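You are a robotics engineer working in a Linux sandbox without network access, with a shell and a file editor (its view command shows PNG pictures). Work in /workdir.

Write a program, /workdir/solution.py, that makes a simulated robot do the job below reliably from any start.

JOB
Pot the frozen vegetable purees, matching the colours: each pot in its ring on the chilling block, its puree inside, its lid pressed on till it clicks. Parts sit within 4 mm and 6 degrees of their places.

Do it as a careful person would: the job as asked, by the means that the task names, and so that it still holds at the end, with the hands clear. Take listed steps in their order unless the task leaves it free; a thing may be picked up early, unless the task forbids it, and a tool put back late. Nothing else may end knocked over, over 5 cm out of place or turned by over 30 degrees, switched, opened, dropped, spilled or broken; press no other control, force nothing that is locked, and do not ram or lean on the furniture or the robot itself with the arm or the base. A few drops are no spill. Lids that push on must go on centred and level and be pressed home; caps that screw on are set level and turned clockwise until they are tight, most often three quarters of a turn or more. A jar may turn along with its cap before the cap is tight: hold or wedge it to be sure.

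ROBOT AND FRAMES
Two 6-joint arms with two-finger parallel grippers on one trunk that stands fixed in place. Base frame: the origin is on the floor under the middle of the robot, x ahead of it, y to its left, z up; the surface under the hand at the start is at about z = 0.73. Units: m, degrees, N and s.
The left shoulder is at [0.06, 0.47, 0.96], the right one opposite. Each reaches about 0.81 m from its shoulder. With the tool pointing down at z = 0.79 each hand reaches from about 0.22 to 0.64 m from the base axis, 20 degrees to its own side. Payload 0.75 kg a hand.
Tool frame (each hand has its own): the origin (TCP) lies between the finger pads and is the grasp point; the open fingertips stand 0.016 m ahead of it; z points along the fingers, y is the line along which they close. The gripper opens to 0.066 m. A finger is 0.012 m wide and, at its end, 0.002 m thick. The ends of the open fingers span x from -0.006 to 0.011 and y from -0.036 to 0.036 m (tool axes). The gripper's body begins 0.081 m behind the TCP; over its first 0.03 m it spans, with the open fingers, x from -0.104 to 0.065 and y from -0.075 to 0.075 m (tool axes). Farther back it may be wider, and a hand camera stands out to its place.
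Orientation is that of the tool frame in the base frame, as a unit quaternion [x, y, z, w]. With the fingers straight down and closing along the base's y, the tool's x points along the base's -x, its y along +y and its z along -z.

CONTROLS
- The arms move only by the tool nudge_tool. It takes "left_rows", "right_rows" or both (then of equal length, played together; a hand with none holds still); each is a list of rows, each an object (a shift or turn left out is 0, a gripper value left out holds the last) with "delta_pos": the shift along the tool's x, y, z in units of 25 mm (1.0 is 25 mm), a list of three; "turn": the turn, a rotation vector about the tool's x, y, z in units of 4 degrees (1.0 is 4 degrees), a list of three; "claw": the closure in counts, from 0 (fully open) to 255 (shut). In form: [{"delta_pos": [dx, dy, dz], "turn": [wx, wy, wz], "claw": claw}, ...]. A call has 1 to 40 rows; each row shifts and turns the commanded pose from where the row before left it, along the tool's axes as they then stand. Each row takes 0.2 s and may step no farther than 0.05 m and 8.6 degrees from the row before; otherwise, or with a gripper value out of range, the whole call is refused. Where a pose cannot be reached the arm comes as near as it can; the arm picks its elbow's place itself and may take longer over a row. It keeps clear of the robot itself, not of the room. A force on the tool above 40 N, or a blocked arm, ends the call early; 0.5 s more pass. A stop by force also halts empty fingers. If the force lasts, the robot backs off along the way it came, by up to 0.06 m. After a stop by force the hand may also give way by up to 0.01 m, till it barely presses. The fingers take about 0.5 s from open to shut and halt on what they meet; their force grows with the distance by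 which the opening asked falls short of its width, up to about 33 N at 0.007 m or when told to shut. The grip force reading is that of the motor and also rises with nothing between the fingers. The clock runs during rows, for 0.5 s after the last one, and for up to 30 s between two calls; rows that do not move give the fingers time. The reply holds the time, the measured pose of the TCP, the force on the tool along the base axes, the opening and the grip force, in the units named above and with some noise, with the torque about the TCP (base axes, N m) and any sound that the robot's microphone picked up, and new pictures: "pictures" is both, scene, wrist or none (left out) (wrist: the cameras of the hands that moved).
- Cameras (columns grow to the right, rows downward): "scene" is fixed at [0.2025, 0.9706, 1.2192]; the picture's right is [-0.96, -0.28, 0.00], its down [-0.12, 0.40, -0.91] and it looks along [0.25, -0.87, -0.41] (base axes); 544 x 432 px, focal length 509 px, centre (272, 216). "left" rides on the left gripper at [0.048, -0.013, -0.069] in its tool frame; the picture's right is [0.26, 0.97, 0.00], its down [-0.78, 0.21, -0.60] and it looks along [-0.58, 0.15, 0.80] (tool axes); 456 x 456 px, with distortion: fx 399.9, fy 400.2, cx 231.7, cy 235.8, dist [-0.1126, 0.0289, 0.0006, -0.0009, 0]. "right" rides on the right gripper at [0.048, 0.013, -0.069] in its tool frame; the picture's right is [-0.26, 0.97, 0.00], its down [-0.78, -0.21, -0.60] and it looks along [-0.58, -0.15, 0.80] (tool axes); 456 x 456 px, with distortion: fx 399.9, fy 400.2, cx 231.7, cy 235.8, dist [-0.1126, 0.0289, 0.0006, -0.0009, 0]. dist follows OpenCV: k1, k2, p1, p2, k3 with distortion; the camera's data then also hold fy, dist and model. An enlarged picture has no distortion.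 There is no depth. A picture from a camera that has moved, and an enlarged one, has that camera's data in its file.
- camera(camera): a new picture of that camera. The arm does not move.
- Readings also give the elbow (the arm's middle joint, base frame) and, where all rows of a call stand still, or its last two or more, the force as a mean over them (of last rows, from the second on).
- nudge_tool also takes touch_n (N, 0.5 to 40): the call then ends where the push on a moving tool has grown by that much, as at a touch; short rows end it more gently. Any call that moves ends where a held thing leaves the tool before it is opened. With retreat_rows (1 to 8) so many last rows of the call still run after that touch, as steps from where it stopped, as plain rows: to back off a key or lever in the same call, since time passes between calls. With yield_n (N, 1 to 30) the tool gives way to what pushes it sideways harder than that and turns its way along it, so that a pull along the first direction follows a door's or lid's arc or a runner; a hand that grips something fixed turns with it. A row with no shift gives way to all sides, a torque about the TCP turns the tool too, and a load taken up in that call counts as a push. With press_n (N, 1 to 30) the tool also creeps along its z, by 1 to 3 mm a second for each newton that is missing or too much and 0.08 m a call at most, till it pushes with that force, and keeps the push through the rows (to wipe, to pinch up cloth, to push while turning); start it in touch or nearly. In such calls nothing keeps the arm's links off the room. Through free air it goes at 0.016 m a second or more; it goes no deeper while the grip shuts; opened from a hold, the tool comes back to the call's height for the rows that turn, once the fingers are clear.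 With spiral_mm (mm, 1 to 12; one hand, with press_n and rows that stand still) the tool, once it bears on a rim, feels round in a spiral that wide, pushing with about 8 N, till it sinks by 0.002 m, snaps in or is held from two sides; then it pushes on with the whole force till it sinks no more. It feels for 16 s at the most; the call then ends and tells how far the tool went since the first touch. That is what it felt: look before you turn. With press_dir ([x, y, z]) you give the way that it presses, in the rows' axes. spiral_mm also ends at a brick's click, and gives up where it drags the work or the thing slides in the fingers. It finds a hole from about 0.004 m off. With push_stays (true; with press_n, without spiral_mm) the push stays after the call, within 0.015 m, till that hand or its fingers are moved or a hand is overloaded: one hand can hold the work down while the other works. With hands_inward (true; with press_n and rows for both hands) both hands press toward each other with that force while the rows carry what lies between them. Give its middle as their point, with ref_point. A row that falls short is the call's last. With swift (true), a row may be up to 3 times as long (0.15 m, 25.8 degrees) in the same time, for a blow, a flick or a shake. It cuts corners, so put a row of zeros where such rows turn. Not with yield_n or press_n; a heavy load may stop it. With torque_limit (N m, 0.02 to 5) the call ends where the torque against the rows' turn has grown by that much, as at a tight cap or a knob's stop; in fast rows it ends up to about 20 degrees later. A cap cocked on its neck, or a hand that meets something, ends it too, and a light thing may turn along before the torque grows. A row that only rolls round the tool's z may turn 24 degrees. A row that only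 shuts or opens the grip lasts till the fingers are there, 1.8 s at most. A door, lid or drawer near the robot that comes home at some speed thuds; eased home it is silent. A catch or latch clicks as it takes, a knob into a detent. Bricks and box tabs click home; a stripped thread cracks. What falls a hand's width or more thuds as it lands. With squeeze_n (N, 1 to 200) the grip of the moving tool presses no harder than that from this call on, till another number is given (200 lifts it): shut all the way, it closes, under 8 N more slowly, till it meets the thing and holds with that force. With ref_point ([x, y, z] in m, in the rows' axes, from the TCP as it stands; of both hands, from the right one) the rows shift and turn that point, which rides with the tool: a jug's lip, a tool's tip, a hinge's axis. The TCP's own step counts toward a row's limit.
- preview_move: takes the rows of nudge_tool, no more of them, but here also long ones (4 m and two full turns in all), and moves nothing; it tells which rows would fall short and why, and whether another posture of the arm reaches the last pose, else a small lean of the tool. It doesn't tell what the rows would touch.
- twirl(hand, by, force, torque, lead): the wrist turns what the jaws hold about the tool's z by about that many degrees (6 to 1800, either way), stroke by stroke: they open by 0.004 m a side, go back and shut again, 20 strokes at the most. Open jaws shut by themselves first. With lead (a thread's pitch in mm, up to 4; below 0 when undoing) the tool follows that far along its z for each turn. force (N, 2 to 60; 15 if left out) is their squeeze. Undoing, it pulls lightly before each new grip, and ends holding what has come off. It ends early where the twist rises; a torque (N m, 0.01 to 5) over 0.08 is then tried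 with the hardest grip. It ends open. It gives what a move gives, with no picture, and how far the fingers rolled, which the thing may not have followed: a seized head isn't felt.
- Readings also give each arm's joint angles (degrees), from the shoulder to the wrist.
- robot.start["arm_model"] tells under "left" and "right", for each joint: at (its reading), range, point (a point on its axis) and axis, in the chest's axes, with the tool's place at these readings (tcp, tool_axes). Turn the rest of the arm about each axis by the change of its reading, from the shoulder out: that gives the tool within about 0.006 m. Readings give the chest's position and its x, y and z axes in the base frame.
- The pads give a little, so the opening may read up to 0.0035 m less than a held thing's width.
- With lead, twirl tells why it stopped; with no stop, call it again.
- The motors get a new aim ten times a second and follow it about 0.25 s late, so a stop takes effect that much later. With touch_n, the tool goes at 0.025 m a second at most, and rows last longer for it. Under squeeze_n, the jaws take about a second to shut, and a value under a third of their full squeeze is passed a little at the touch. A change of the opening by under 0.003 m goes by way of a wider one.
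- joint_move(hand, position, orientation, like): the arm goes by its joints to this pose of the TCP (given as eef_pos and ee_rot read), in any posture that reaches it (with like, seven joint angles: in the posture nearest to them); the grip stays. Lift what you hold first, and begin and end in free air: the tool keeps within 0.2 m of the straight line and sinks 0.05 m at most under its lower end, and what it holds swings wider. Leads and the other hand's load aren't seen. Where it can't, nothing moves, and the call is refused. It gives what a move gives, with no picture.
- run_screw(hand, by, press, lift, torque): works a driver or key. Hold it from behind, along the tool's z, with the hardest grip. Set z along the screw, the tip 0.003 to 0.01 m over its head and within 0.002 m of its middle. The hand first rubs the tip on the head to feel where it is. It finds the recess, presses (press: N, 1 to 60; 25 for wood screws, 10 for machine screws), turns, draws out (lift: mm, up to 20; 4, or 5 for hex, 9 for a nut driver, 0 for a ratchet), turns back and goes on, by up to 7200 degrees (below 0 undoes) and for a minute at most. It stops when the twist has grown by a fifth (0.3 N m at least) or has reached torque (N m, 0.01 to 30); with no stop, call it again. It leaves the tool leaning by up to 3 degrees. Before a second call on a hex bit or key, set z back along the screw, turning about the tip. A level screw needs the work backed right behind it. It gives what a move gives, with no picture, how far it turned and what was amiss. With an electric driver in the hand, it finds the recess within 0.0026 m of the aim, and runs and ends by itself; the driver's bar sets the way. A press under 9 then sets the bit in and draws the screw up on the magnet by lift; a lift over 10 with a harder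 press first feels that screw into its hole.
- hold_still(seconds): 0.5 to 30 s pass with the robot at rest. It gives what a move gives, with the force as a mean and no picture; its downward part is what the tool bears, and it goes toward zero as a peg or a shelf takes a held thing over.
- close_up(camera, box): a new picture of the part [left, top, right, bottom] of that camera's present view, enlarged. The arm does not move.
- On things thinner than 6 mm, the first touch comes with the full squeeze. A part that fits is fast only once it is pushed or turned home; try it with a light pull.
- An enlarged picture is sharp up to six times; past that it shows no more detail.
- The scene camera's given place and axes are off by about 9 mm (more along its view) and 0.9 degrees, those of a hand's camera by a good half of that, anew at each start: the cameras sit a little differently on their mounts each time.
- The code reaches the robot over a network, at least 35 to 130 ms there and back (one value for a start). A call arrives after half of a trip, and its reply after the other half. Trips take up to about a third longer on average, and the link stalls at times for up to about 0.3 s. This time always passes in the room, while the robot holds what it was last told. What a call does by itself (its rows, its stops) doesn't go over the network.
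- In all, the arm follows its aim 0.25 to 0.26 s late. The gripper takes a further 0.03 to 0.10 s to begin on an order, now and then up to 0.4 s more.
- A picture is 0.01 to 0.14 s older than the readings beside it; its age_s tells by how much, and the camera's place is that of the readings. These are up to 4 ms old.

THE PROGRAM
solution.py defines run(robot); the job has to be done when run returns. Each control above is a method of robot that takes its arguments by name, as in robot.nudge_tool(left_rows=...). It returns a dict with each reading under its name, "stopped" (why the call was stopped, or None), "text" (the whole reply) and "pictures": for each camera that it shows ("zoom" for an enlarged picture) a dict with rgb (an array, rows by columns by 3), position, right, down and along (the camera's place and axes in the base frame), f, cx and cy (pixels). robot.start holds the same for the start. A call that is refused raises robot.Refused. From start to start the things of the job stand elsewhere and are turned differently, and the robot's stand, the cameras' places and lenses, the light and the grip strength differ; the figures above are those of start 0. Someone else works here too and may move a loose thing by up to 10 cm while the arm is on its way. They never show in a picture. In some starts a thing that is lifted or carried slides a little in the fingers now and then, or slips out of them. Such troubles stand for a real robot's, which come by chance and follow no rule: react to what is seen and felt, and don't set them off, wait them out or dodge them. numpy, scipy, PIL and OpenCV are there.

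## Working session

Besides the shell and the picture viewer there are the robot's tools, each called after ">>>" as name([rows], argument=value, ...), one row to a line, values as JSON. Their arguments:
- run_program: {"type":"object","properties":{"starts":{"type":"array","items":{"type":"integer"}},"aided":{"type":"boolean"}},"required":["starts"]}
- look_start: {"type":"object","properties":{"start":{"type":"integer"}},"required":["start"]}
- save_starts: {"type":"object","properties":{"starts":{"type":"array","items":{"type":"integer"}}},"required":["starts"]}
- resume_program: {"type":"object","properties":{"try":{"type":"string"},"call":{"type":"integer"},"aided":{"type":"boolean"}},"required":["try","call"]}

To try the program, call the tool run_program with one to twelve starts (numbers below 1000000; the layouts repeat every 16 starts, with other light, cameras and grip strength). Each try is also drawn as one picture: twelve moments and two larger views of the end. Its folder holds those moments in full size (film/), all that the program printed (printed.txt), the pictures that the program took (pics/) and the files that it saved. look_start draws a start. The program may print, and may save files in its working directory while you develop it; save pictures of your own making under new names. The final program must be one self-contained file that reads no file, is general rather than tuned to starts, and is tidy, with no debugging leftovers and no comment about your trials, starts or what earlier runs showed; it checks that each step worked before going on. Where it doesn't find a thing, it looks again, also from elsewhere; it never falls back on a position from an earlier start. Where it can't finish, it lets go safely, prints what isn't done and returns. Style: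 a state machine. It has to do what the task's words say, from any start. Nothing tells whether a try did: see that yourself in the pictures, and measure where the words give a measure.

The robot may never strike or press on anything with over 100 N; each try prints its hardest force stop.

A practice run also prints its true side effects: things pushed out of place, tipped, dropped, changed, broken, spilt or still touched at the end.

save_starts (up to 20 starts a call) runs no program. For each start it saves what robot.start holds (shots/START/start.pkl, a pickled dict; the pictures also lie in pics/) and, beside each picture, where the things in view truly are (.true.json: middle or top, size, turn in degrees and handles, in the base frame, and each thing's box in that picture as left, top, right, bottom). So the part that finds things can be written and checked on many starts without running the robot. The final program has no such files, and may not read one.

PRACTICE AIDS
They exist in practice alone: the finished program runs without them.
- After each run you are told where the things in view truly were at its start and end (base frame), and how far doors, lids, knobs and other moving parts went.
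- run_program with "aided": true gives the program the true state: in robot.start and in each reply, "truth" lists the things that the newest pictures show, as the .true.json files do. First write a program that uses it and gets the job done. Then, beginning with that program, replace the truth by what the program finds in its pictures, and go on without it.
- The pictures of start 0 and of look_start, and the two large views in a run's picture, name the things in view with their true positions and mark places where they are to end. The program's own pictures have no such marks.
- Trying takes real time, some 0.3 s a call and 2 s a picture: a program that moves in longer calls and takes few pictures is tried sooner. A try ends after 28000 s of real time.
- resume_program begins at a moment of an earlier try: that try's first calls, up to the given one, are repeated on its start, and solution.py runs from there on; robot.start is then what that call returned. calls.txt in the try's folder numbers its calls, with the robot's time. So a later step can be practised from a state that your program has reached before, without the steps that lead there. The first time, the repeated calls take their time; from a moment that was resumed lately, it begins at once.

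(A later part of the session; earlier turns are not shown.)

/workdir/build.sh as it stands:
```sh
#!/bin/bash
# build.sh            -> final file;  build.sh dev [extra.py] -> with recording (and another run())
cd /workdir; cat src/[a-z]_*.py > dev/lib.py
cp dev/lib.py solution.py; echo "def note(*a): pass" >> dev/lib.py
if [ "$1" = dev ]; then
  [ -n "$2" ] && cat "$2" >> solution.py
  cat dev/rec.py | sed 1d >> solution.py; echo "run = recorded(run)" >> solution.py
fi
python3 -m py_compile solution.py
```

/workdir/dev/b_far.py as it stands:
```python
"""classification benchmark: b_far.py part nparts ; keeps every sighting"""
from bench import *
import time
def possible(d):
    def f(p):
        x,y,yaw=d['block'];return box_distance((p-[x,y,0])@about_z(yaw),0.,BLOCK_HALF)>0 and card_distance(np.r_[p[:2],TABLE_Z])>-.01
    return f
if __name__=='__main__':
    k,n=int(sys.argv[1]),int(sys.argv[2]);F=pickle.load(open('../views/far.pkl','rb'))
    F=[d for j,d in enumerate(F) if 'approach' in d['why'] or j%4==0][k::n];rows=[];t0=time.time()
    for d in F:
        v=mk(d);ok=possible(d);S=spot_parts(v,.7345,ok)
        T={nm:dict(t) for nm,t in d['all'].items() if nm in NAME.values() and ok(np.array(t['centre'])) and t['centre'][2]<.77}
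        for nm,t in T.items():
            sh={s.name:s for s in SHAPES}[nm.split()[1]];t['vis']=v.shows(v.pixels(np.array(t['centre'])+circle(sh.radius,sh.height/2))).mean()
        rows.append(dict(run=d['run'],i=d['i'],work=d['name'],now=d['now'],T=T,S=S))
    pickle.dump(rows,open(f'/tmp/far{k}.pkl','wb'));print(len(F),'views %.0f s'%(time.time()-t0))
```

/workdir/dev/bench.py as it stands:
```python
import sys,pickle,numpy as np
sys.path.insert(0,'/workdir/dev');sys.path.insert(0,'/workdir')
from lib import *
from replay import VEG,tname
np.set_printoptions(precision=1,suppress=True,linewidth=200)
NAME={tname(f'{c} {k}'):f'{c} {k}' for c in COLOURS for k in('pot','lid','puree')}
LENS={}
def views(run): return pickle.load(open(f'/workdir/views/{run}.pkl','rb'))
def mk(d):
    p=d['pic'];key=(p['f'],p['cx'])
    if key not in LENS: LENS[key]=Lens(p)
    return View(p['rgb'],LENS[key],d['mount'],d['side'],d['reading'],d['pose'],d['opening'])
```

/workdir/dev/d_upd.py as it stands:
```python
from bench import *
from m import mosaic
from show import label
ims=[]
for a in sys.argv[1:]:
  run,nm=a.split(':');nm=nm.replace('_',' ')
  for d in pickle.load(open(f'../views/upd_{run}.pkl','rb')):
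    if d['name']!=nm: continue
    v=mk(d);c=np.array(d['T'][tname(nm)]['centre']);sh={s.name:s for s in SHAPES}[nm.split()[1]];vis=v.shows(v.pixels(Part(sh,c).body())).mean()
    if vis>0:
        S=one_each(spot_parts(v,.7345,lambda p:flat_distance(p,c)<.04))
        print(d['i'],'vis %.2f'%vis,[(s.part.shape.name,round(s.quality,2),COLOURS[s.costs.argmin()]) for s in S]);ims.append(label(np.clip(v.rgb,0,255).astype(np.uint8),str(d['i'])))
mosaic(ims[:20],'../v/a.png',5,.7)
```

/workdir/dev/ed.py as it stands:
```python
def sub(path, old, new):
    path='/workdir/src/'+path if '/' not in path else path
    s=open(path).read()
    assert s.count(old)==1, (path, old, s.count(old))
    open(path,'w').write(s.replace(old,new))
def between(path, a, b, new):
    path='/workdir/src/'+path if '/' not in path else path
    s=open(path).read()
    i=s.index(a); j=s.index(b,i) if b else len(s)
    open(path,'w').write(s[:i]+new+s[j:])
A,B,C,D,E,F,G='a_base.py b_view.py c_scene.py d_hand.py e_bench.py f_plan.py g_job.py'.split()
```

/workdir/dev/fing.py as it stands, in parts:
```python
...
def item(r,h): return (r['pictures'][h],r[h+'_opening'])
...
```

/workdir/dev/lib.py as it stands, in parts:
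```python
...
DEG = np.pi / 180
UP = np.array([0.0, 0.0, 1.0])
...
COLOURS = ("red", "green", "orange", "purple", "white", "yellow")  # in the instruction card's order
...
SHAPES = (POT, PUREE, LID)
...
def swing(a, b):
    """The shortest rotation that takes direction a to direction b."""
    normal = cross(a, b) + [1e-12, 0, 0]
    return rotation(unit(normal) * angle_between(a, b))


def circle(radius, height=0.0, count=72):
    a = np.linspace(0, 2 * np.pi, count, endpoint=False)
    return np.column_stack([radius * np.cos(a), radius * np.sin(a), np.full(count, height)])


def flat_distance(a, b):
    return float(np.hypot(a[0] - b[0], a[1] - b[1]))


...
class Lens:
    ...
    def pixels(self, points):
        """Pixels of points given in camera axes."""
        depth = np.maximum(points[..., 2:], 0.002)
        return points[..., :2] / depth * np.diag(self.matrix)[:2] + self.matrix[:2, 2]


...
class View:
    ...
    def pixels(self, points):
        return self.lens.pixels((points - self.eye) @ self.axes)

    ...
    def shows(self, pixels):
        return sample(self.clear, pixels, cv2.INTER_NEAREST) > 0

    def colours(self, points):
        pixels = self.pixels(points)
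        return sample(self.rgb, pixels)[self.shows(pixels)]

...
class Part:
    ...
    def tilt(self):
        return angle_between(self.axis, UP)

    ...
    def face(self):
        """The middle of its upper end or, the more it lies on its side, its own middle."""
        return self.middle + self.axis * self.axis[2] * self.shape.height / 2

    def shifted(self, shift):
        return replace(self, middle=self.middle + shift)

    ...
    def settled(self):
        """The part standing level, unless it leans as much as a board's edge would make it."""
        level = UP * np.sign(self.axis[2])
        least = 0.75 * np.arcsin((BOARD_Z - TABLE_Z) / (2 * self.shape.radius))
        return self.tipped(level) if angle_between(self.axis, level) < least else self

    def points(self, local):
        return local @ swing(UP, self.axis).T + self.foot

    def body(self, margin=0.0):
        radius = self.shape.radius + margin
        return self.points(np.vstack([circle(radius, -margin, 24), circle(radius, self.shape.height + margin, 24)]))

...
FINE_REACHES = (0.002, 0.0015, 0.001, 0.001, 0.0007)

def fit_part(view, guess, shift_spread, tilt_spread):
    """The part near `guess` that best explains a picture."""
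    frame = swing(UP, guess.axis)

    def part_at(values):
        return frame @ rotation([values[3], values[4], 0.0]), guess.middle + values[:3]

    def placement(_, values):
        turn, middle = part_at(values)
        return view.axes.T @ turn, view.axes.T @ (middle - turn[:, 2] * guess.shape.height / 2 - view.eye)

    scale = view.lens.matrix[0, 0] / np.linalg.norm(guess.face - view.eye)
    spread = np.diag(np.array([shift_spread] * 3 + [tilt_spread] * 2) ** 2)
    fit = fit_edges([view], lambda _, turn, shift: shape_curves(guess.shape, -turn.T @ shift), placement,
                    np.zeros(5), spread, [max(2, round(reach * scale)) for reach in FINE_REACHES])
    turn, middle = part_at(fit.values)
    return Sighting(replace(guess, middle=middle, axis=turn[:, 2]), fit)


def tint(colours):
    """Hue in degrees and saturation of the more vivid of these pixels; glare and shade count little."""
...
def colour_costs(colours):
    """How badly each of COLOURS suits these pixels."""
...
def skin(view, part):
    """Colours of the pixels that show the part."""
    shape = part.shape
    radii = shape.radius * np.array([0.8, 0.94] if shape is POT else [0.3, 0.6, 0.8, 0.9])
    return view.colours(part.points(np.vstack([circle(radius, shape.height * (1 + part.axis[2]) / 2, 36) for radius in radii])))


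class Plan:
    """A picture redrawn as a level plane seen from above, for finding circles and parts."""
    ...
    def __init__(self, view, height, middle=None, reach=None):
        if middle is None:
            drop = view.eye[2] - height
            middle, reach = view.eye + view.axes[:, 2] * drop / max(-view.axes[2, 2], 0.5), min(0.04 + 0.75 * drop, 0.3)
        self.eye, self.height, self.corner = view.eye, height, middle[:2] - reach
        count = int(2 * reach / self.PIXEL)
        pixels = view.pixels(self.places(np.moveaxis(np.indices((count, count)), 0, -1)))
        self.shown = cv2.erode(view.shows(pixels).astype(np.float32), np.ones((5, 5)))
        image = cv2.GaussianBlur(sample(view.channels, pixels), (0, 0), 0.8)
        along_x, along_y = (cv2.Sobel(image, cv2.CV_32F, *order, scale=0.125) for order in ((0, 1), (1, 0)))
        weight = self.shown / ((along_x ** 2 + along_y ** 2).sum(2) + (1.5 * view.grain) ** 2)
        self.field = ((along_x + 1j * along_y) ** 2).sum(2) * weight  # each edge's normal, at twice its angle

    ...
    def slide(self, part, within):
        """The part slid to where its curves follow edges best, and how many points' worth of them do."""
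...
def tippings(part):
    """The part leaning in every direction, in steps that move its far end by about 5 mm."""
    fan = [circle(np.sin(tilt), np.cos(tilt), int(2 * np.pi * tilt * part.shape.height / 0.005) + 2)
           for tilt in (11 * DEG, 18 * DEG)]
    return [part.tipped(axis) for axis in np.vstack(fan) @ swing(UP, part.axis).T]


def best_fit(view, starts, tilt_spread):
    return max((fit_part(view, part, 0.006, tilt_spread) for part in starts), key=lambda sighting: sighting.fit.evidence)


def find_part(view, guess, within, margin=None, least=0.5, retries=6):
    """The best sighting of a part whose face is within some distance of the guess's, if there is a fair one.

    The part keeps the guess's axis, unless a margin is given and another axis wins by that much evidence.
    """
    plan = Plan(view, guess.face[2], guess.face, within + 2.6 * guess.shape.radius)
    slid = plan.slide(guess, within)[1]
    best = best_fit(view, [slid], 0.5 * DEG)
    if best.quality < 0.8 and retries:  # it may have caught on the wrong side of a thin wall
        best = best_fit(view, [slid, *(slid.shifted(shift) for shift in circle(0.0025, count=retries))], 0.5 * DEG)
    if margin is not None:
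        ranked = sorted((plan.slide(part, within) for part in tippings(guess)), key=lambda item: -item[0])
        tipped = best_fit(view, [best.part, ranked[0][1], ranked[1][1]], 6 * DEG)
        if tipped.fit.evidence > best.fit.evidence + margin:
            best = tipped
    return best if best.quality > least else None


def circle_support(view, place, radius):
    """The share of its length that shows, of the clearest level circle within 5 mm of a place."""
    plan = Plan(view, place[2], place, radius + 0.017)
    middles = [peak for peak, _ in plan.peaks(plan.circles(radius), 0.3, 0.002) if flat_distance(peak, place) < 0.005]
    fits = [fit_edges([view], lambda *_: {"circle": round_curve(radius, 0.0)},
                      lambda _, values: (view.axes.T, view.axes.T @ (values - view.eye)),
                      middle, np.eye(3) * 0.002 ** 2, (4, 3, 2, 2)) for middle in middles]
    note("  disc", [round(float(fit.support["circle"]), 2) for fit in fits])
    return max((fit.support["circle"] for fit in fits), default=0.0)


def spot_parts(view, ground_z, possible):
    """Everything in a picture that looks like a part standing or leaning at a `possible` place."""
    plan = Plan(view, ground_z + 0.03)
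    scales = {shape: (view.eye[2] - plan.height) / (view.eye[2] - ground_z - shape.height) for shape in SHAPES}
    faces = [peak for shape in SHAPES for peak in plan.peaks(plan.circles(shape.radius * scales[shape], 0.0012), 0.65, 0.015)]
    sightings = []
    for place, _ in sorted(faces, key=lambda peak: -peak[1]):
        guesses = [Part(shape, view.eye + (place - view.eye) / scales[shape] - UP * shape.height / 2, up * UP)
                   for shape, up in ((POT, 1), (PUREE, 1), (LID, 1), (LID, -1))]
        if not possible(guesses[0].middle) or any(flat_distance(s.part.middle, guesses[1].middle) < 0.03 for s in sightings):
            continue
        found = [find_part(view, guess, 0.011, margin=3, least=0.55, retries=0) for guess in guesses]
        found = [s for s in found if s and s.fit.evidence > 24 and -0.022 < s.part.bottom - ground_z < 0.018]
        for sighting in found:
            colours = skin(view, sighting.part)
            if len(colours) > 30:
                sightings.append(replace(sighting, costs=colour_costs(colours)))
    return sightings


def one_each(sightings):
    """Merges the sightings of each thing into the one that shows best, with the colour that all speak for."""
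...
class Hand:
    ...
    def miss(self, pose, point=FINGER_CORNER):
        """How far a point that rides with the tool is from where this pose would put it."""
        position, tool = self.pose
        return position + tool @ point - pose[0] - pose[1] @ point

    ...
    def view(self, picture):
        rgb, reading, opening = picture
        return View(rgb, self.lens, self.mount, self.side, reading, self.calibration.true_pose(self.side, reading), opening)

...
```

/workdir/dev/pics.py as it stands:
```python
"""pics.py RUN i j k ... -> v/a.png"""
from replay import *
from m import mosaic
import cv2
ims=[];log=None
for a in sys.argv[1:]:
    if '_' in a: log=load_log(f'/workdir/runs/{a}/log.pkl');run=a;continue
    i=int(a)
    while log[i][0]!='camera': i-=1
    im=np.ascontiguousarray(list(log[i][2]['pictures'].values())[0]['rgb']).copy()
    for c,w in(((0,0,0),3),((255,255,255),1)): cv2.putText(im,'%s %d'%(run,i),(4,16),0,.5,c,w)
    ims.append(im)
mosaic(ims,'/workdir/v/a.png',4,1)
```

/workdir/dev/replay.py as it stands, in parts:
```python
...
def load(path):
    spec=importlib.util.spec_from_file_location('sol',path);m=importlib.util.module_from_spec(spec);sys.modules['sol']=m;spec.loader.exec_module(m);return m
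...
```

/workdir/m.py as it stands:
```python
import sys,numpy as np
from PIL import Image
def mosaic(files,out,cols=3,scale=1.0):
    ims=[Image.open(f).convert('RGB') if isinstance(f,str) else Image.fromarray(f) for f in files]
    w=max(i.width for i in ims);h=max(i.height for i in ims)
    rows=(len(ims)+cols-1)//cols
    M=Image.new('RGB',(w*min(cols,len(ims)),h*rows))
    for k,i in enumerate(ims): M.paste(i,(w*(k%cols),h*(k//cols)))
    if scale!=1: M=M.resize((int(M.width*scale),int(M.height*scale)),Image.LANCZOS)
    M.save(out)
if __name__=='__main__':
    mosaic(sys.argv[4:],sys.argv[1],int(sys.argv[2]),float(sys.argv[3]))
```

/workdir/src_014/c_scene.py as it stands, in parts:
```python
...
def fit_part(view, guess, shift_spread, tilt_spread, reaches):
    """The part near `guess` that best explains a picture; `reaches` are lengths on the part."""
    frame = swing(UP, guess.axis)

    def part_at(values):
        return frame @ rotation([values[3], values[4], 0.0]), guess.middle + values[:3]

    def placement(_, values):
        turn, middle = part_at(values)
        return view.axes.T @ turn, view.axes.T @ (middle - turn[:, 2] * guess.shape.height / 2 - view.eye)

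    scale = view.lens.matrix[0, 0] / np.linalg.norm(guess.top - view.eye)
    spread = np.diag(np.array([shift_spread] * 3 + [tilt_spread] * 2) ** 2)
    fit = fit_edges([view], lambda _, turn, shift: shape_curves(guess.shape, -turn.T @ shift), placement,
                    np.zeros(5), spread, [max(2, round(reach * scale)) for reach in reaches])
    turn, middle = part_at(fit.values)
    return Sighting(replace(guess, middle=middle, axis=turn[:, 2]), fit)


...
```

View /workdir/v/a.png

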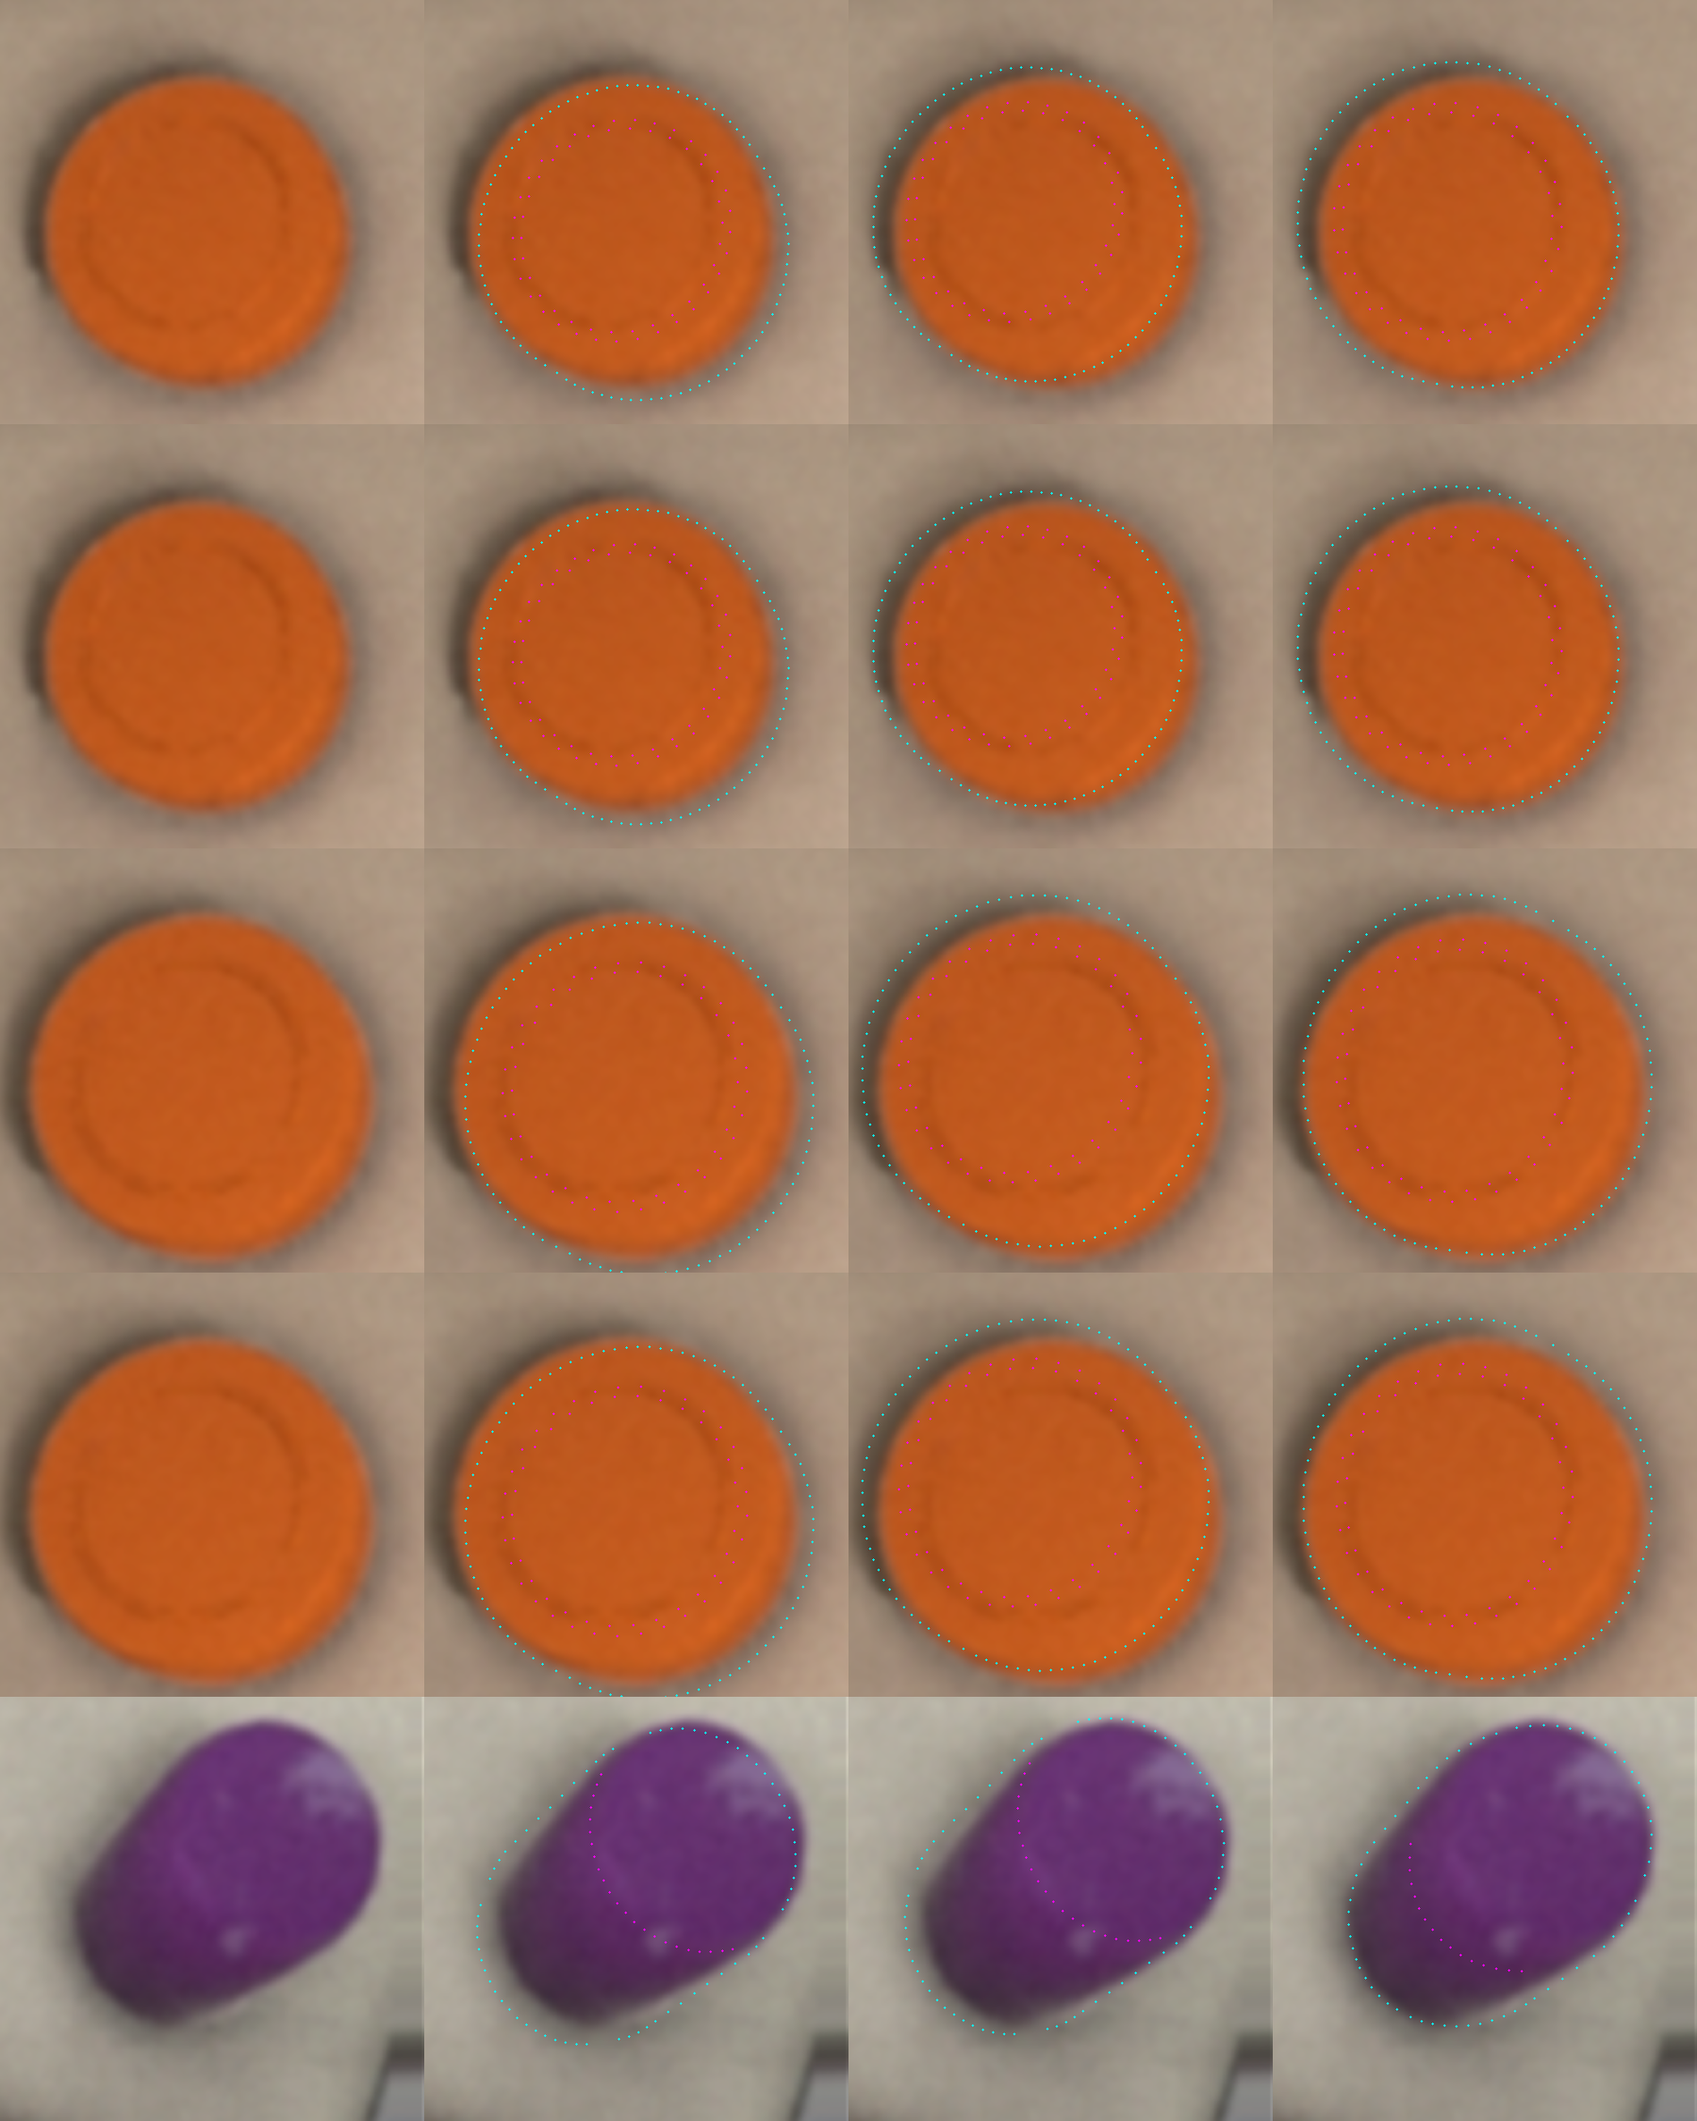

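```bash
cd /workdir/dev; cp lib.py /tmp/lib0.py; cat > b_surv.py <<'E'
"""b_surv.py variant.py tag step : survey benchmark with a patched lib"""
import sys,importlib.util
spec=importlib.util.spec_from_file_location('lib',sys.argv[1]);lib=importlib.util.module_from_spec(spec);sys.modules['lib']=lib;spec.loader.exec_module(lib)
from bench import *
import glob,time
from collections import Counter
from b_far import possible
step=int(sys.argv[3]);t0=time.time();SH={s.name:s for s in SHAPES}
tot=Counter();hit=Counter();wrong=[];miss=[];tilt=[];per=Counter()
for f in sorted(glob.glob('/workdir/views/surv_*.pkl'))[int(sys.argv[4]) if sys.argv[4:] else 0::step]:
    R=pickle.load(open(f,'rb'));ok=possible(R);T={NAME[nm]:t for nm,t in R['T'].items() if nm in NAME};ALL=[]
    for j,d in enumerate(R['views']):
        v=mk(d);S=spot_parts(v,.7345,ok);things=one_each(S);ALL+=S
        for nm,t in T.items():
            sh=SH[nm.split()[1]];c=np.array(t['centre']);vis=v.shows(v.pixels(Part(sh,c).body())).mean()
            s=[s for s in things if flat_distance(s.part.middle,c)<.025]
            good=bool(s) and s[0].part.shape is sh and s[0].part.axis[2]>0
            if s and not good: wrong.append((R['run'],j,nm,round(float(vis),2),s[0].part.shape.name,round(s[0].quality,2)))
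            if vis>.97:
                tot[sh.name]+=1;hit[sh.name]+=good
                if good: tilt.append((abs(s[0].part.settled().tilt/DEG-t['tilt'])>6,s[0].quality))
                else: miss.append((R['run'],j,nm))
    things=one_each(ALL)
    for nm,t in T.items():
        s=[s for s in things if flat_distance(s.part.middle,t['centre'])<.025]
        per['ok' if s and s[0].part.shape.name==nm.split()[1] and s[0].part.axis[2]>0 else 'bad']+=1
    per['extra']+=len(things)-18
print(sys.argv[2],{k:'%d/%d'%(tot[k]-hit[k],tot[k]) for k in tot},'wrong',len(wrong),'tiltbad/q',np.mean(tilt,0).round(3).tolist(),dict(per),'%.0f s'%(time.time()-t0))
pickle.dump(miss,open(f'/tmp/miss_{sys.argv[2]}.pkl','wb'));pickle.dump(wrong,open(f'/tmp/wrong_{sys.argv[2]}.pkl','wb'))
E
python3 - <<'E'
s=open('/tmp/lib0.py').read()
def rep(s,a,b): assert s.count(a)==1,a; return s.replace(a,b)
A="""        weight = self.shown / ((along_x ** 2 + along_y ** 2).sum(2) + (1.5 * view.grain) ** 2)"""
B="""        power = (along_x ** 2 + along_y ** 2).sum(2)
        weight = self.shown / (power + %s * cv2.dilate(power * self.shown, np.ones((7, 7))) + (1.5 * view.grain) ** 2)"""
open('/tmp/lib1.py','w').write(rep(s,A,B%0.06))
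s2=rep(s,"def fit_part(view, guess, shift_spread, tilt_spread):","def fit_part(view, guess, shift_spread, tilt_spread, reaches=FINE_REACHES):")
s2=rep(s2,"for reach in FINE_REACHES]","for reach in reaches]")
s2=rep(s2,"""    if best.quality < 0.8 and retries:""","""    if best.quality < 0.8:
        best = max(best, fit_part(view, slid, 0.006, 0.5 * DEG, (0.005, 0.004, 0.003) + FINE_REACHES), key=lambda s: s.fit.evidence)
    if best.quality < 0.8 and retries:""")
open('/tmp/lib2.py','w').write(s2)
open('/tmp/lib3.py','w').write(rep(s2,A,B%0.06))
E
export OMP_NUM_THREADS=1; (python3 b_surv.py /tmp/lib0.py base 4; python3 b_surv.py /tmp/lib2.py coarse 4) & (python3 b_surv.py /tmp/lib1.py damp 4; python3 b_surv.py /tmp/lib3.py both 4); wait
```

```text
damp {'puree': '16/196', 'pot': '28/164', 'lid': '0/106'} wrong 8 tiltbad/q [0.052, 0.885] {'ok': 177, 'bad': 8, 'extra': -4} 221 s
base {'puree': '3/196', 'pot': '7/164', 'lid': '2/106'} wrong 30 tiltbad/q [0.059, 0.887] {'ok': 183, 'extra': 0, 'bad': 2} 266 s
both {'puree': '17/196', 'pot': '28/164', 'lid': '0/106'} wrong 8 tiltbad/q [0.055, 0.886] {'ok': 176, 'bad': 9, 'extra': -4} 239 s
coarse {'puree': '2/196', 'pot': '5/164', 'lid': '1/106'} wrong 27 tiltbad/q [0.057, 0.885] {'ok': 183, 'extra': 4, 'bad': 2} 263 s
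```

```bash
cd /workdir/dev; python3 - <<'E'
def rep(s,a,b): assert s.count(a)==1,a; return s.replace(a,b)
s=open('/tmp/lib3.py').read()
open('/tmp/lib4.py','w').write(rep(s,"0.0012), 0.65, 0.015)","0.0012), 0.52, 0.015)"))
s=rep(s,"0.06 * cv2.dilate","0.03 * cv2.dilate")
open('/tmp/lib5.py','w').write(rep(s,"0.0012), 0.65, 0.015)","0.0012), 0.56, 0.015)"))
E
export OMP_NUM_THREADS=1; (python3 b_surv.py /tmp/lib4.py both52 4) & (python3 b_surv.py /tmp/lib5.py half56 4); wait
```

```text
half56 {'puree': '4/196', 'pot': '4/164', 'lid': '0/106'} wrong 25 tiltbad/q [0.044, 0.887] {'ok': 183, 'extra': 3, 'bad': 2} 262 s
both52 {'puree': '3/196', 'pot': '5/164', 'lid': '0/106'} wrong 23 tiltbad/q [0.05, 0.887] {'ok': 183, 'extra': 3, 'bad': 2} 273 s
```

```bash
cd /workdir/dev; python3 - <<'E'
from ed import *
sub(C,"def fit_part(view, guess, shift_spread, tilt_spread):","def fit_part(view, guess, tilt_spread, reaches=FINE_REACHES):")
sub(C,"np.array([shift_spread] * 3 + [tilt_spread] * 2)","np.array([0.006] * 3 + [tilt_spread] * 2)")
sub(C,"for reach in FINE_REACHES]","for reach in reaches]")
between(C,"def best_fit(","def circle_support",'''def clearest(sightings):
    return max(sightings, key=lambda sighting: sighting.fit.evidence)


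def find_part(view, guess, within, margin=None, least=0.5, retries=6):
    """The best sighting of a part whose face is within some distance of the guess's, if there is a fair one.

    The part keeps the guess's axis, unless a margin is given and another axis wins by that much evidence.
    """
    plan = Plan(view, guess.face[2], guess.face, within + 2.6 * guess.shape.radius)
    slid = plan.slide(guess, within)[1]
    best = fit_part(view, slid, 0.5 * DEG)
    if best.quality < 0.8:  # it may have caught on a shadow, or on the wrong side of a thin wall
        best = clearest([best, fit_part(view, slid, 0.5 * DEG, (0.005, 0.004, 0.003) + FINE_REACHES),
                         *(fit_part(view, slid.shifted(shift), 0.5 * DEG) for shift in circle(0.0025, count=retries))])
    if margin is not None:
        ranked = sorted((plan.slide(part, within) for part in tippings(guess)), key=lambda item: -item[0])
        tipped = clearest(fit_part(view, part, 6 * DEG) for part in (best.part, ranked[0][1], ranked[1][1]))
        if tipped.fit.evidence > best.fit.evidence + margin:
            best = tipped
    return best if best.quality > least else None


''')
E
cd ..; ./build.sh dev; cd dev; python3 d_upd.py 023_start49:purple_puree 023_start50:orange_lid
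cat > t_col.py <<'E'
from bench import *
import glob
k=int(sys.argv[1]);SH={s.name:s for s in SHAPES};rows=[]
for f in sorted(glob.glob('/workdir/views/surv_*.pkl'))[k::2]:
    R=pickle.load(open(f,'rb'));T={NAME[nm]:t for nm,t in R['T'].items() if nm in NAME}
    for j,d in enumerate(R['views']):
        v=mk(d)
        for nm,t in T.items():
            sh=SH[nm.split()[1]];c=np.array(t['centre'])
            if v.shows(v.pixels(Part(sh,c).body())).mean()<.7: continue
            s=find_part(v,Part(sh,c),.015,margin=3 if t['tilt'] else None,least=.6)
            if not s: continue
            p=s.part;eye=(v.eye-p.foot)@swing(UP,p.axis)
            P=np.vstack([circle(sh.radius,h*sh.height,36) for h in (.45,.6,.75)]);P=P[P[:,:2]@eye[:2]>.25*sh.radius*eye[2]]
            rows.append((R['run'],j,nm,skin(v,p),v.colours(p.points(P)) if len(P) else np.zeros((0,3),np.float32)))
pickle.dump(rows,open(f'/tmp/col{k}.pkl','wb'))
E
export OMP_NUM_THREADS=1; time (python3 t_col.py 0 & python3 t_col.py 1; wait)
```

```text
331 vis 0.10 []
335 vis 0.17 []
337 vis 1.00 [('puree', 1.0, 'purple')]
339 vis 0.06 []
393 vis 1.00 [('puree', 0.57, 'purple')]
395 vis 0.77 []
513 vis 0.48 [('lid', 0.59, 'orange')]
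515 vis 1.00 [('lid', 0.78, 'orange')]
537 vis 0.42 []
539 vis 1.00 [('lid', 0.71, 'orange')]
real	1m2.790s
user	1m56.985s
sys	0m0.657s
```

```bash
cd /workdir/dev; cat > t_col2.py <<'E'
from bench import *
rows=sum((pickle.load(open(f'/tmp/col{k}.pkl','rb')) for k in (0,1)),[]);print(len(rows))
for mode,f in (('top',lambda t,s:t),('both',lambda t,s:np.vstack([t,s])),('both2',lambda t,s:np.vstack([t,s,s])),('both3',lambda t,s:np.vstack([t,s,s,s]))):
    bad=[];high=[]
    for run,j,nm,t,s in rows:
        if len(t)<30: continue
        c=colour_costs(f(t,s));i=COLOURS.index(nm.split()[0])
        if c.argmin()!=i: bad.append((run[-7:],j,nm,COLOURS[c.argmin()],round(float(c[i]),1),np.round(tint(f(t,s)),2).tolist()))
        high.append(c[i])
    print(mode,len(bad),[int(np.sum(np.array(high)>x)) for x in (1,3,6,12)]);print('   ',bad)
E
python3 t_col2.py
```

```text
2243
top 16 [42, 4, 0, 0]
    [('_start0', 14, 'purple puree', 'white', 2.2, [315.75, 0.13]), ('_start0', 17, 'purple puree', 'white', 1.6, [312.26, 0.15]), ('start10', 14, 'red lid', 'white', 1.8, [359.26, 0.35]), ('start12', 13, 'green puree', 'white', 0.7, [81.64, 0.22]), ('start12', 14, 'red puree', 'white', 2.3, [2.11, 0.33]), ('start26', 4, 'yellow puree', 'white', 2.0, [47.3, 0.34]), ('start44', 14, 'red puree', 'white', 3.1, [1.03, 0.28]), ('start44', 17, 'red puree', 'white', 2.9, [0.98, 0.29]), ('start60', 14, 'red puree', 'white', 3.7, [359.78, 0.26]), ('start60', 17, 'red puree', 'white', 3.6, [359.95, 0.27]), ('start62', 1, 'white pot', 'orange', 2.0, [28.15, 0.37]), ('start62', 2, 'white pot', 'orange', 2.8, [28.07, 0.4]), ('_start5', 10, 'green puree', 'white', 0.5, [79.6, 0.26]), ('_start5', 14, 'purple puree', 'white', 2.7, [330.55, 0.18]), ('start49', 14, 'orange puree', 'white', 2.6, [13.72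, 0.36]), ('start49', 14, 'red puree', 'white', 2.2, [355.58, 0.34])]
both 11 [74, 6, 0, 0]
    [('_start0', 14, 'purple puree', 'white', 2.7, [331.11, 0.18]), ('start38', 2, 'white pot', 'orange', 1.9, [25.37, 0.36]), ('start62', 1, 'white pot', 'orange', 2.7, [29.07, 0.4]), ('start62', 2, 'white pot', 'orange', 4.1, [28.55, 0.44]), ('start62', 6, 'white pot', 'orange', 2.3, [26.53, 0.38]), ('_start9', 2, 'white pot', 'orange', 4.0, [31.37, 0.44]), ('_start9', 3, 'white pot', 'orange', 2.4, [32.59, 0.39]), ('start17', 2, 'white pot', 'orange', 2.3, [28.55, 0.38]), ('start45', 2, 'white pot', 'orange', 2.1, [29.7, 0.37]), ('start61', 1, 'white pot', 'orange', 2.3, [30.67, 0.38]), ('start61', 2, 'white pot', 'orange', 2.5, [30.88, 0.39])]
both2 35 [124, 22, 0, 0]
    [('_start0', 3, 'red puree', 'orange', 1.8, [12.18, 0.75]), ('start10', 2, 'purple puree', 'red', 5.1, [355.66, 0.41]), ('start10', 3, 'purple puree', 'red', 5.0, [355.36, 0.43]), ('start12', 16, 'white puree', 'orange', 2.6, [27.64, 0.39]), ('start18', 3, 'purple puree', 'red', 4.1, [348.42, 0.46]), ('start20', 0, 'white pot', 'orange', 2.5, [30.39, 0.39]), ('start36', 15, 'white pot', 'orange', 2.2, [31.2, 0.38]), ('start38', 2, 'white pot', 'orange', 2.6, [25.04, 0.39]), ('start44', 16, 'white puree', 'orange', 3.0, [32.08, 0.41]), ('start62', 1, 'white pot', 'orange', 2.9, [29.37, 0.41]), ('start62', 2, 'white pot', 'orange', 4.8, [27.44, 0.46]), ('start62', 6, 'white pot', 'orange', 2.9, [26.24, 0.4]), ('_start1', 1, 'white pot', 'orange', 2.3, [32.22, 0.38]), ('_start1', 2, 'white pot', 'orange', 3.2, [32.3, 0.41]), ('_start1', 3, 'white pot', 'orange', 2.8, [32.91, 0.4]), ('_start1', 12, 'white puree', 'orange', 2.6, [31.11, 0.39]), ('_start2', 2, 'purple puree', 'red', 4.9, [354.15, 0.37]), ('_start5',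 12, 'white puree', 'orange', 2.2, [30.21, 0.38]), ('_start9', 2, 'white pot', 'orange', 5.1, [31.95, 0.47]), ('_start9', 3, 'white pot', 'orange', 5.1, [32.07, 0.47]), ('start17', 1, 'white pot', 'orange', 2.0, [28.22, 0.37]), ('start17', 2, 'white pot', 'orange', 3.4, [29.14, 0.42]), ('start17', 3, 'white pot', 'orange', 2.9, [29.62, 0.4]), ('start23', 6, 'white pot', 'orange', 2.2, [28.83, 0.38]), ('start25', 2, 'red puree', 'orange', 2.1, [13.13, 0.59]), ('start25', 2, 'white pot', 'yellow', 2.8, [37.47, 0.4]), ('start25', 3, 'white pot', 'yellow', 2.5, [38.04, 0.39]), ('start41', 3, 'white pot', 'orange', 3.4, [34.11, 0.42]), ('start45', 1, 'white pot', 'orange', 2.6, [29.21, 0.39]), ('start45', 2, 'white pot', 'orange', 3.3, [29.67, 0.42]), ('start51', 3, 'purple pot', 'red', 4.4, [351.09, 0.46]), ('start61', 1, 'white pot', 'orange', 3.2, [30.92, 0.41]), ('start61', 2, 'white pot', 'orange', 3.8, [30.74, 0.44]), ('start61', 3, 'white pot', 'orange', 3.0, [30.9, 0.41]), ('start63', 4, 'white pot', 'orange', 2.4, [28.47, 0.39])]
both3 52 [176, 40, 3, 0]
    [('_start0', 3, 'red puree', 'orange', 1.8, [11.91, 0.78]), ('start10', 2, 'purple puree', 'red', 6.4, [4.02, 0.48]), ('start10', 3, 'purple puree', 'red', 6.4, [3.89, 0.5]), ('start12', 16, 'white puree', 'orange', 3.5, [27.9, 0.42]), ('_start3', 3, 'purple pot', 'red', 4.0, [348.03, 0.45]), ('start18', 2, 'purple puree', 'red', 4.3, [350.17, 0.41]), ('start18', 3, 'purple puree', 'red', 3.7, [346.05, 0.48]), ('start20', 0, 'white pot', 'orange', 3.2, [30.08, 0.41]), ('start20', 15, 'white pot', 'orange', 2.8, [31.46, 0.4]), ('start24', 3, 'purple pot', 'red', 3.8, [346.3, 0.48]), ('start36', 0, 'white pot', 'orange', 2.4, [29.17, 0.39]), ('start36', 15, 'white pot', 'orange', 2.7, [30.81, 0.4]), ('start38', 2,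 'white pot', 'orange', 3.5, [24.57, 0.42]), ('start38', 6, 'white pot', 'orange', 1.7, [25.81, 0.36]), ('start44', 16, 'white puree', 'orange', 3.9, [32.22, 0.44]), ('start50', 2, 'purple puree', 'red', 4.8, [353.53, 0.38]), ('start54', 13, 'white puree', 'orange', 1.9, [27.8, 0.36]), ('start62', 1, 'white pot', 'orange', 3.0, [29.61, 0.41]), ('start62', 2, 'white pot', 'orange', 4.9, [27.05, 0.47]), ('start62', 6, 'white pot', 'orange', 3.2, [26.29, 0.41]), ('_start1', 1, 'white pot', 'orange', 2.9, [32.34, 0.41]), ('_start1', 2, 'white pot', 'orange', 3.4, [32.22, 0.42]), ('_start1', 3, 'white pot', 'orange', 3.0, [32.74, 0.41]), ('_start1', 12, 'white puree', 'orange', 2.7, [31.03, 0.4]), ('_start1', 13, 'white puree', 'orange', 2.2, [30.95, 0.38]), ('start11', 3, 'red puree', 'orange', 2.2, [13.31, 0.78]), ('_start2', 2, 'purple puree', 'red', 5.1, [355.59, 0.41]), ('_start5', 12, 'white puree', 'orange', 3.0, [30.01, 0.41]), ('_start5', 13, 'white puree', 'orange', 2.5, [30.12, 0.39]), ('_start5', 14, 'purple puree', 'red', 4.3, [349.88, 0.34]), ('_start9', 2, 'white pot', 'orange', 5.5, [32.17, 0.48]), ('_start9', 3, 'white pot', 'orange', 6.3, [32.16, 0.5]), ('start17', 1, 'white pot', 'orange', 2.5, [28.68, 0.39]), ('start17', 2, 'white pot', 'orange', 3.6, [29.06, 0.43]), ('start17', 3, 'white pot', 'orange', 3.1, [29.73, 0.41]), ('start17', 13, 'white puree', 'orange', 2.0, [28.94, 0.37]), ('start23', 6, 'white pot', 'orange', 2.4, [28.83, 0.38]), ('start25', 2, 'red puree', 'orange', 2.6, [14.38, 0.66]), ('start25', 2, 'white pot', 'yellow', 3.2, [37.61, 0.42]), ('start25', 3, 'white pot', 'yellow', 3.7, [37.11, 0.43]), ('start41', 3, 'white pot', 'orange', 4.8, [33.87, 0.46]), ('start43', 3, 'red puree', 'orange', 2.2, [13.27, 0.78]), ('start45', 1, 'white pot',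 'orange', 3.0, [29.5, 0.41]), ('start45', 2, 'white pot', 'orange', 3.6, [29.74, 0.43]), ('start45', 3, 'white pot', 'orange', 2.7, [30.22, 0.4]), ('start47', 3, 'purple puree', 'red', 3.6, [344.59, 0.48]), ('start51', 3, 'purple pot', 'red', 5.5, [358.46, 0.43]), ('start55', 3, 'purple puree', 'red', 3.7, [345.41, 0.48]), ('start61', 1, 'white pot', 'orange', 3.6, [31.01, 0.43]), ('start61', 2, 'white pot', 'orange', 4.2, [30.8, 0.45]), ('start61', 3, 'white pot', 'orange', 3.7, [30.45, 0.43]), ('start63', 4, 'white pot', 'orange', 2.7, [28.27, 0.4])]
```

```bash
cd /workdir/dev; grep -H "left the" ../runs/0{14,16,17,18,20,23}_*/notes.txt | cut -c9-140; cat r_drop.py; cat x_lid.py | head -40
```

```text
014_start0/notes.txt:[527] !!! purple puree, grasp: the part has left the fingers
014_start0/notes.txt:[780] !!! orange lid, set_down: stopped in row 3 (left hand): the held thing left the tool; the commanded pose 
016_start0/notes.txt:[322] !!! purple puree, grasp: the part has left the fingers
016_start12/notes.txt:[380] !!! purple puree, grasp: stopped in row 8 (left hand): the held thing left the tool; the commanded pose 
016_start12/notes.txt:[447] !!! yellow puree, grasp: the part has left the fingers
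016_start12/notes.txt:[459] !!! yellow puree, grasp: stopped in row 8 (left hand): the held thing left the tool; the commanded pose 
016_start3/notes.txt:[154] !!! white pot, aim: stopped in row 6 (left hand): the held thing left the tool; the commanded pose is now
020_start45/notes.txt:[299] !!! white puree, carry: stopped in row 8 (right hand): the held thing left the tool; the commanded pose 
023_start55/notes.txt:[335] !!! yellow puree, grasp: stopped in row 7 (left hand): the held thing left the tool; the commanded pose 
"""r_drop.py RUN 'name' call : truth of a part around a call"""
from replay import *
for a in sys.argv[1:]:
    run,name,i=a.split(':');i=int(i);name=name.replace('_',' ')
    log=load_log(f'/workdir/runs/{run}/log.pkl');print(run,name);last=None
    for j in range(i-5,min(i+40,len(log))):
        n,k,r=log[j]
        if isinstance(r,str): continue
        T={t['name']:t for t in r.get('truth',[])};t=T.get(tname(name));s='left' if 'left_rows' in k else 'right'
        cur=t and (tuple(t['centre']),t['tilt'])
        if cur!=last or j<=i: print('  ',j,n[:6],r.get('time'),cur,r.get(s+'_eef_pos'),r.get(s+'_opening'),r.get('heard'))
        last=cur
        if j>i+3 and t and t['centre'][2]>.8: break

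OFFS=[(0,0),(0.002,0),(-0.002,0),(0,0.002),(0.0015,-0.0015),(-0.003,0.001)]
old_set_down=Job.set_down
def tr(reply,name):
    c,k=name.split();n={'pot':f'{c} freezer pot','lid':f'{c} pot lid'}[k]
    return [(t['centre'],t['tilt']) for t in reply.get('truth',[]) if t['name']==n]
def set_down(self):
    hand,shape,move=self.hand,self.shape,self.move
    if shape is not LID or not move.to_seat: return old_set_down(self)
    off=about_z(move.heading)@np.r_[OFFS[COLOURS.index(self.colour)],0]
    def pose_at(z): return raised(hand_pose(self.held,self.bench.goal(shape,self.colour,z),move.heading),1.0,off)
    def aim():
        view=self.check_hold();self.check_block(view,[self.held.moved(view.pose)])
    R=about_z(move.heading).T
    self.calibration.loosen_block();aim();hand.glide(pose_at(.792));aim();hand.heard=""
    hand.line_up(pose_at(.784),.001,self.held.foot)
    note("lined",R@off*1000,R@hand.miss(pose_at(.78),self.held.foot)*1000,hand.reply[f"{hand.side}_force"])
    t0=hand.reply['time']
    hand.reply=self.robot.nudge_tool(**{f"{hand.side}_rows":[{},{}]},press_n=14,spiral_mm=5,press_dir=(hand.pose[1].T@-UP).tolist(),pictures='wrist')
    hand.heard+=str(hand.reply.get('heard',''))
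    note("spiral",R@(hand.miss(pose_at(.78),self.held.foot)+off)*1000,hand.reply[f"{hand.side}_force"],hand.heard,hand.reply['time']-t0,hand.reply['stopped'],'|',hand.reply['text'].split('\n')[0],tr(hand.reply,self.name),tr(hand.reply,self.colour+' pot'))
    self.held=None;hand.set_fingers(FULL_OPENING);hand.recentre();hand.glide(raised(hand.pose,.06),learn=False);hand.jump(raised(hand.pose,.01))
    view=self.look_at_seat(LID);part=self.bench.confirm(view,LID,self.colour)
    self.bench.seat(self.bench.goal(LID,self.colour,LID.seat_z))
    return State.CHOOSE
Job.set_down=set_down
Job.inspect=lambda self:State.DONE
```

```bash
cd /workdir/dev; python3 r_drop.py 014_start0:orange_lid:780 016_start3:white_pot:154 020_start45:white_puree:299 023_start55:yellow_puree:335 016_start12:purple_puree:380 | cut -c1-150; python3 pics.py 016_start3 156 160 164 020_start45 303 306 014_start0 784 788
```

```text
014_start0 orange lid
   775 nudge_ 1478.5 ((0.33, -0.062, 0.738), 0) [0.3313, -0.0598, 0.761] 0.0559 None
   776 nudge_ 1480.7 ((0.33, -0.059, 0.814), 0) [0.3302, -0.0574, 0.8371] 0.0559 None
   777 camera None ((0.33, -0.059, 0.814), 0) None None None
   778 nudge_ 1484.1 ((0.578, 0.082, 0.813), 1) [0.5766, 0.0861, 0.8411] 0.0553 None
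   779 camera None ((0.578, 0.082, 0.813), 1) None None None
   780 nudge_ 1485.5 ((0.658, 0.1, 0.738), 180) [0.5739, 0.0875, 0.8276] 0.0 None
   811 nudge_ 1543.7 ((0.657, 0.099, 0.738), 180) [0.6516, 0.1005, 0.7616] 0.0564 None
   812 nudge_ 1545.7 ((0.655, 0.101, 0.811), 179) [0.6495, 0.1032, 0.8351] 0.0562 None
016_start3 white pot
   149 nudge_ 291.4 ((0.78, 0.426, 0.752), 1) [0.7707, 0.4227, 0.7709] 0.0485 None
   150 nudge_ 293.6 ((0.778, 0.425, 0.826), 1) [0.7685, 0.4214, 0.8448] 0.0485 None
   151 camera None ((0.778, 0.425, 0.826), 1) None None None
   152 nudge_ 299.1 ((0.484, 0.0, 0.833), 1) [0.476, 0.0001, 0.8548] 0.0485 None
   153 camera None ((0.484, 0.0, 0.833), 1) None None None
   154 nudge_ 301.6 ((0.484, -0.001, 0.758), 0) [0.4771, -0.0038, 0.8044] 0.0 None
020_start45 white puree
   294 nudge_ 529.9 ((0.536, -0.21, 0.754), 0) [0.5329, -0.2152, 0.7703] 0.066 None
   295 nudge_ 530.9 ((0.536, -0.21, 0.754), 0) [0.5337, -0.2156, 0.7694] 0.066 None
   296 nudge_ 532.6 ((0.536, -0.211, 0.754), 0) [0.5346, -0.2161, 0.7695] 0.0372 None
   297 nudge_ 534.5 ((0.532, -0.213, 0.825), 1) [0.5308, -0.2182, 0.8396] 0.0372 None
   298 camera None ((0.532, -0.213, 0.825), 1) None None None
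   299 nudge_ 537.3 ((0.579, -0.128, 0.745), 180) [0.4671, -0.072, 0.8442] 0.0 None
   321 nudge_ 568.4 ((0.578, -0.128, 0.746), 180) [0.5756, -0.1344, 0.751] 0.0374 None
   322 nudge_ 570.7 ((0.576, -0.13, 0.833), 179) [0.573, -0.1371, 0.8383] 0.0372 None
023_start55 yellow puree
   330 camera None ((0.431, 0.348, 0.754), 0) None None None
   331 nudge_ 595.4 ((0.431, 0.348, 0.754), 0) [0.4233, 0.3519, 0.7967] 0.066 None
   332 nudge_ 596.4 ((0.431, 0.348, 0.754), 0) [0.4228, 0.3525, 0.7929] 0.066 None
   333 nudge_ 597.9 ((0.431, 0.348, 0.754), 0) [0.4218, 0.3526, 0.7716] 0.066 None
   334 nudge_ 599.6 ((0.431, 0.349, 0.754), 0) [0.4223, 0.3529, 0.7714] 0.0371 None
   335 nudge_ 602.0 ((0.447, 0.357, 0.754), 0) [0.4188, 0.3541, 0.8394] 0.0 None
   347 nudge_ 618.2 ((0.447, 0.358, 0.754), 0) [0.443, 0.3652, 0.7646] 0.0374 None
   348 nudge_ 620.4 ((0.447, 0.357, 0.829), 0) [0.4444, 0.3658, 0.8384] 0.0374 None
016_start12 purple puree
   375 nudge_ 670.4 ((0.314, 0.47, 0.745), 0) [0.3183, 0.4782, 0.7833] 0.0656 None
   376 nudge_ 671.4 ((0.314, 0.47, 0.745), 0) [0.3175, 0.4787, 0.7831] 0.0656 None
   377 nudge_ 673.0 ((0.314, 0.47, 0.745), 0) [0.3214, 0.4797, 0.7675] 0.0656 None
   378 nudge_ 674.0 ((0.314, 0.47, 0.745), 0) [0.3201, 0.4799, 0.7647] 0.0656 None
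   379 nudge_ 675.7 ((0.317, 0.469, 0.746), 0) [0.3194, 0.4798, 0.7647] 0.0376 None
   380 nudge_ 678.0 ((0.321, 0.469, 0.745), 0) [0.3184, 0.4776, 0.8466] 0.0 None
   395 nudge_ 699.5 ((0.326, 0.47, 0.746), 0) [0.3265, 0.4824, 0.7653] 0.0372 None
   396 nudge_ 701.7 ((0.322, 0.468, 0.827), 0) [0.3222, 0.4801, 0.8465] 0.0372 None
```

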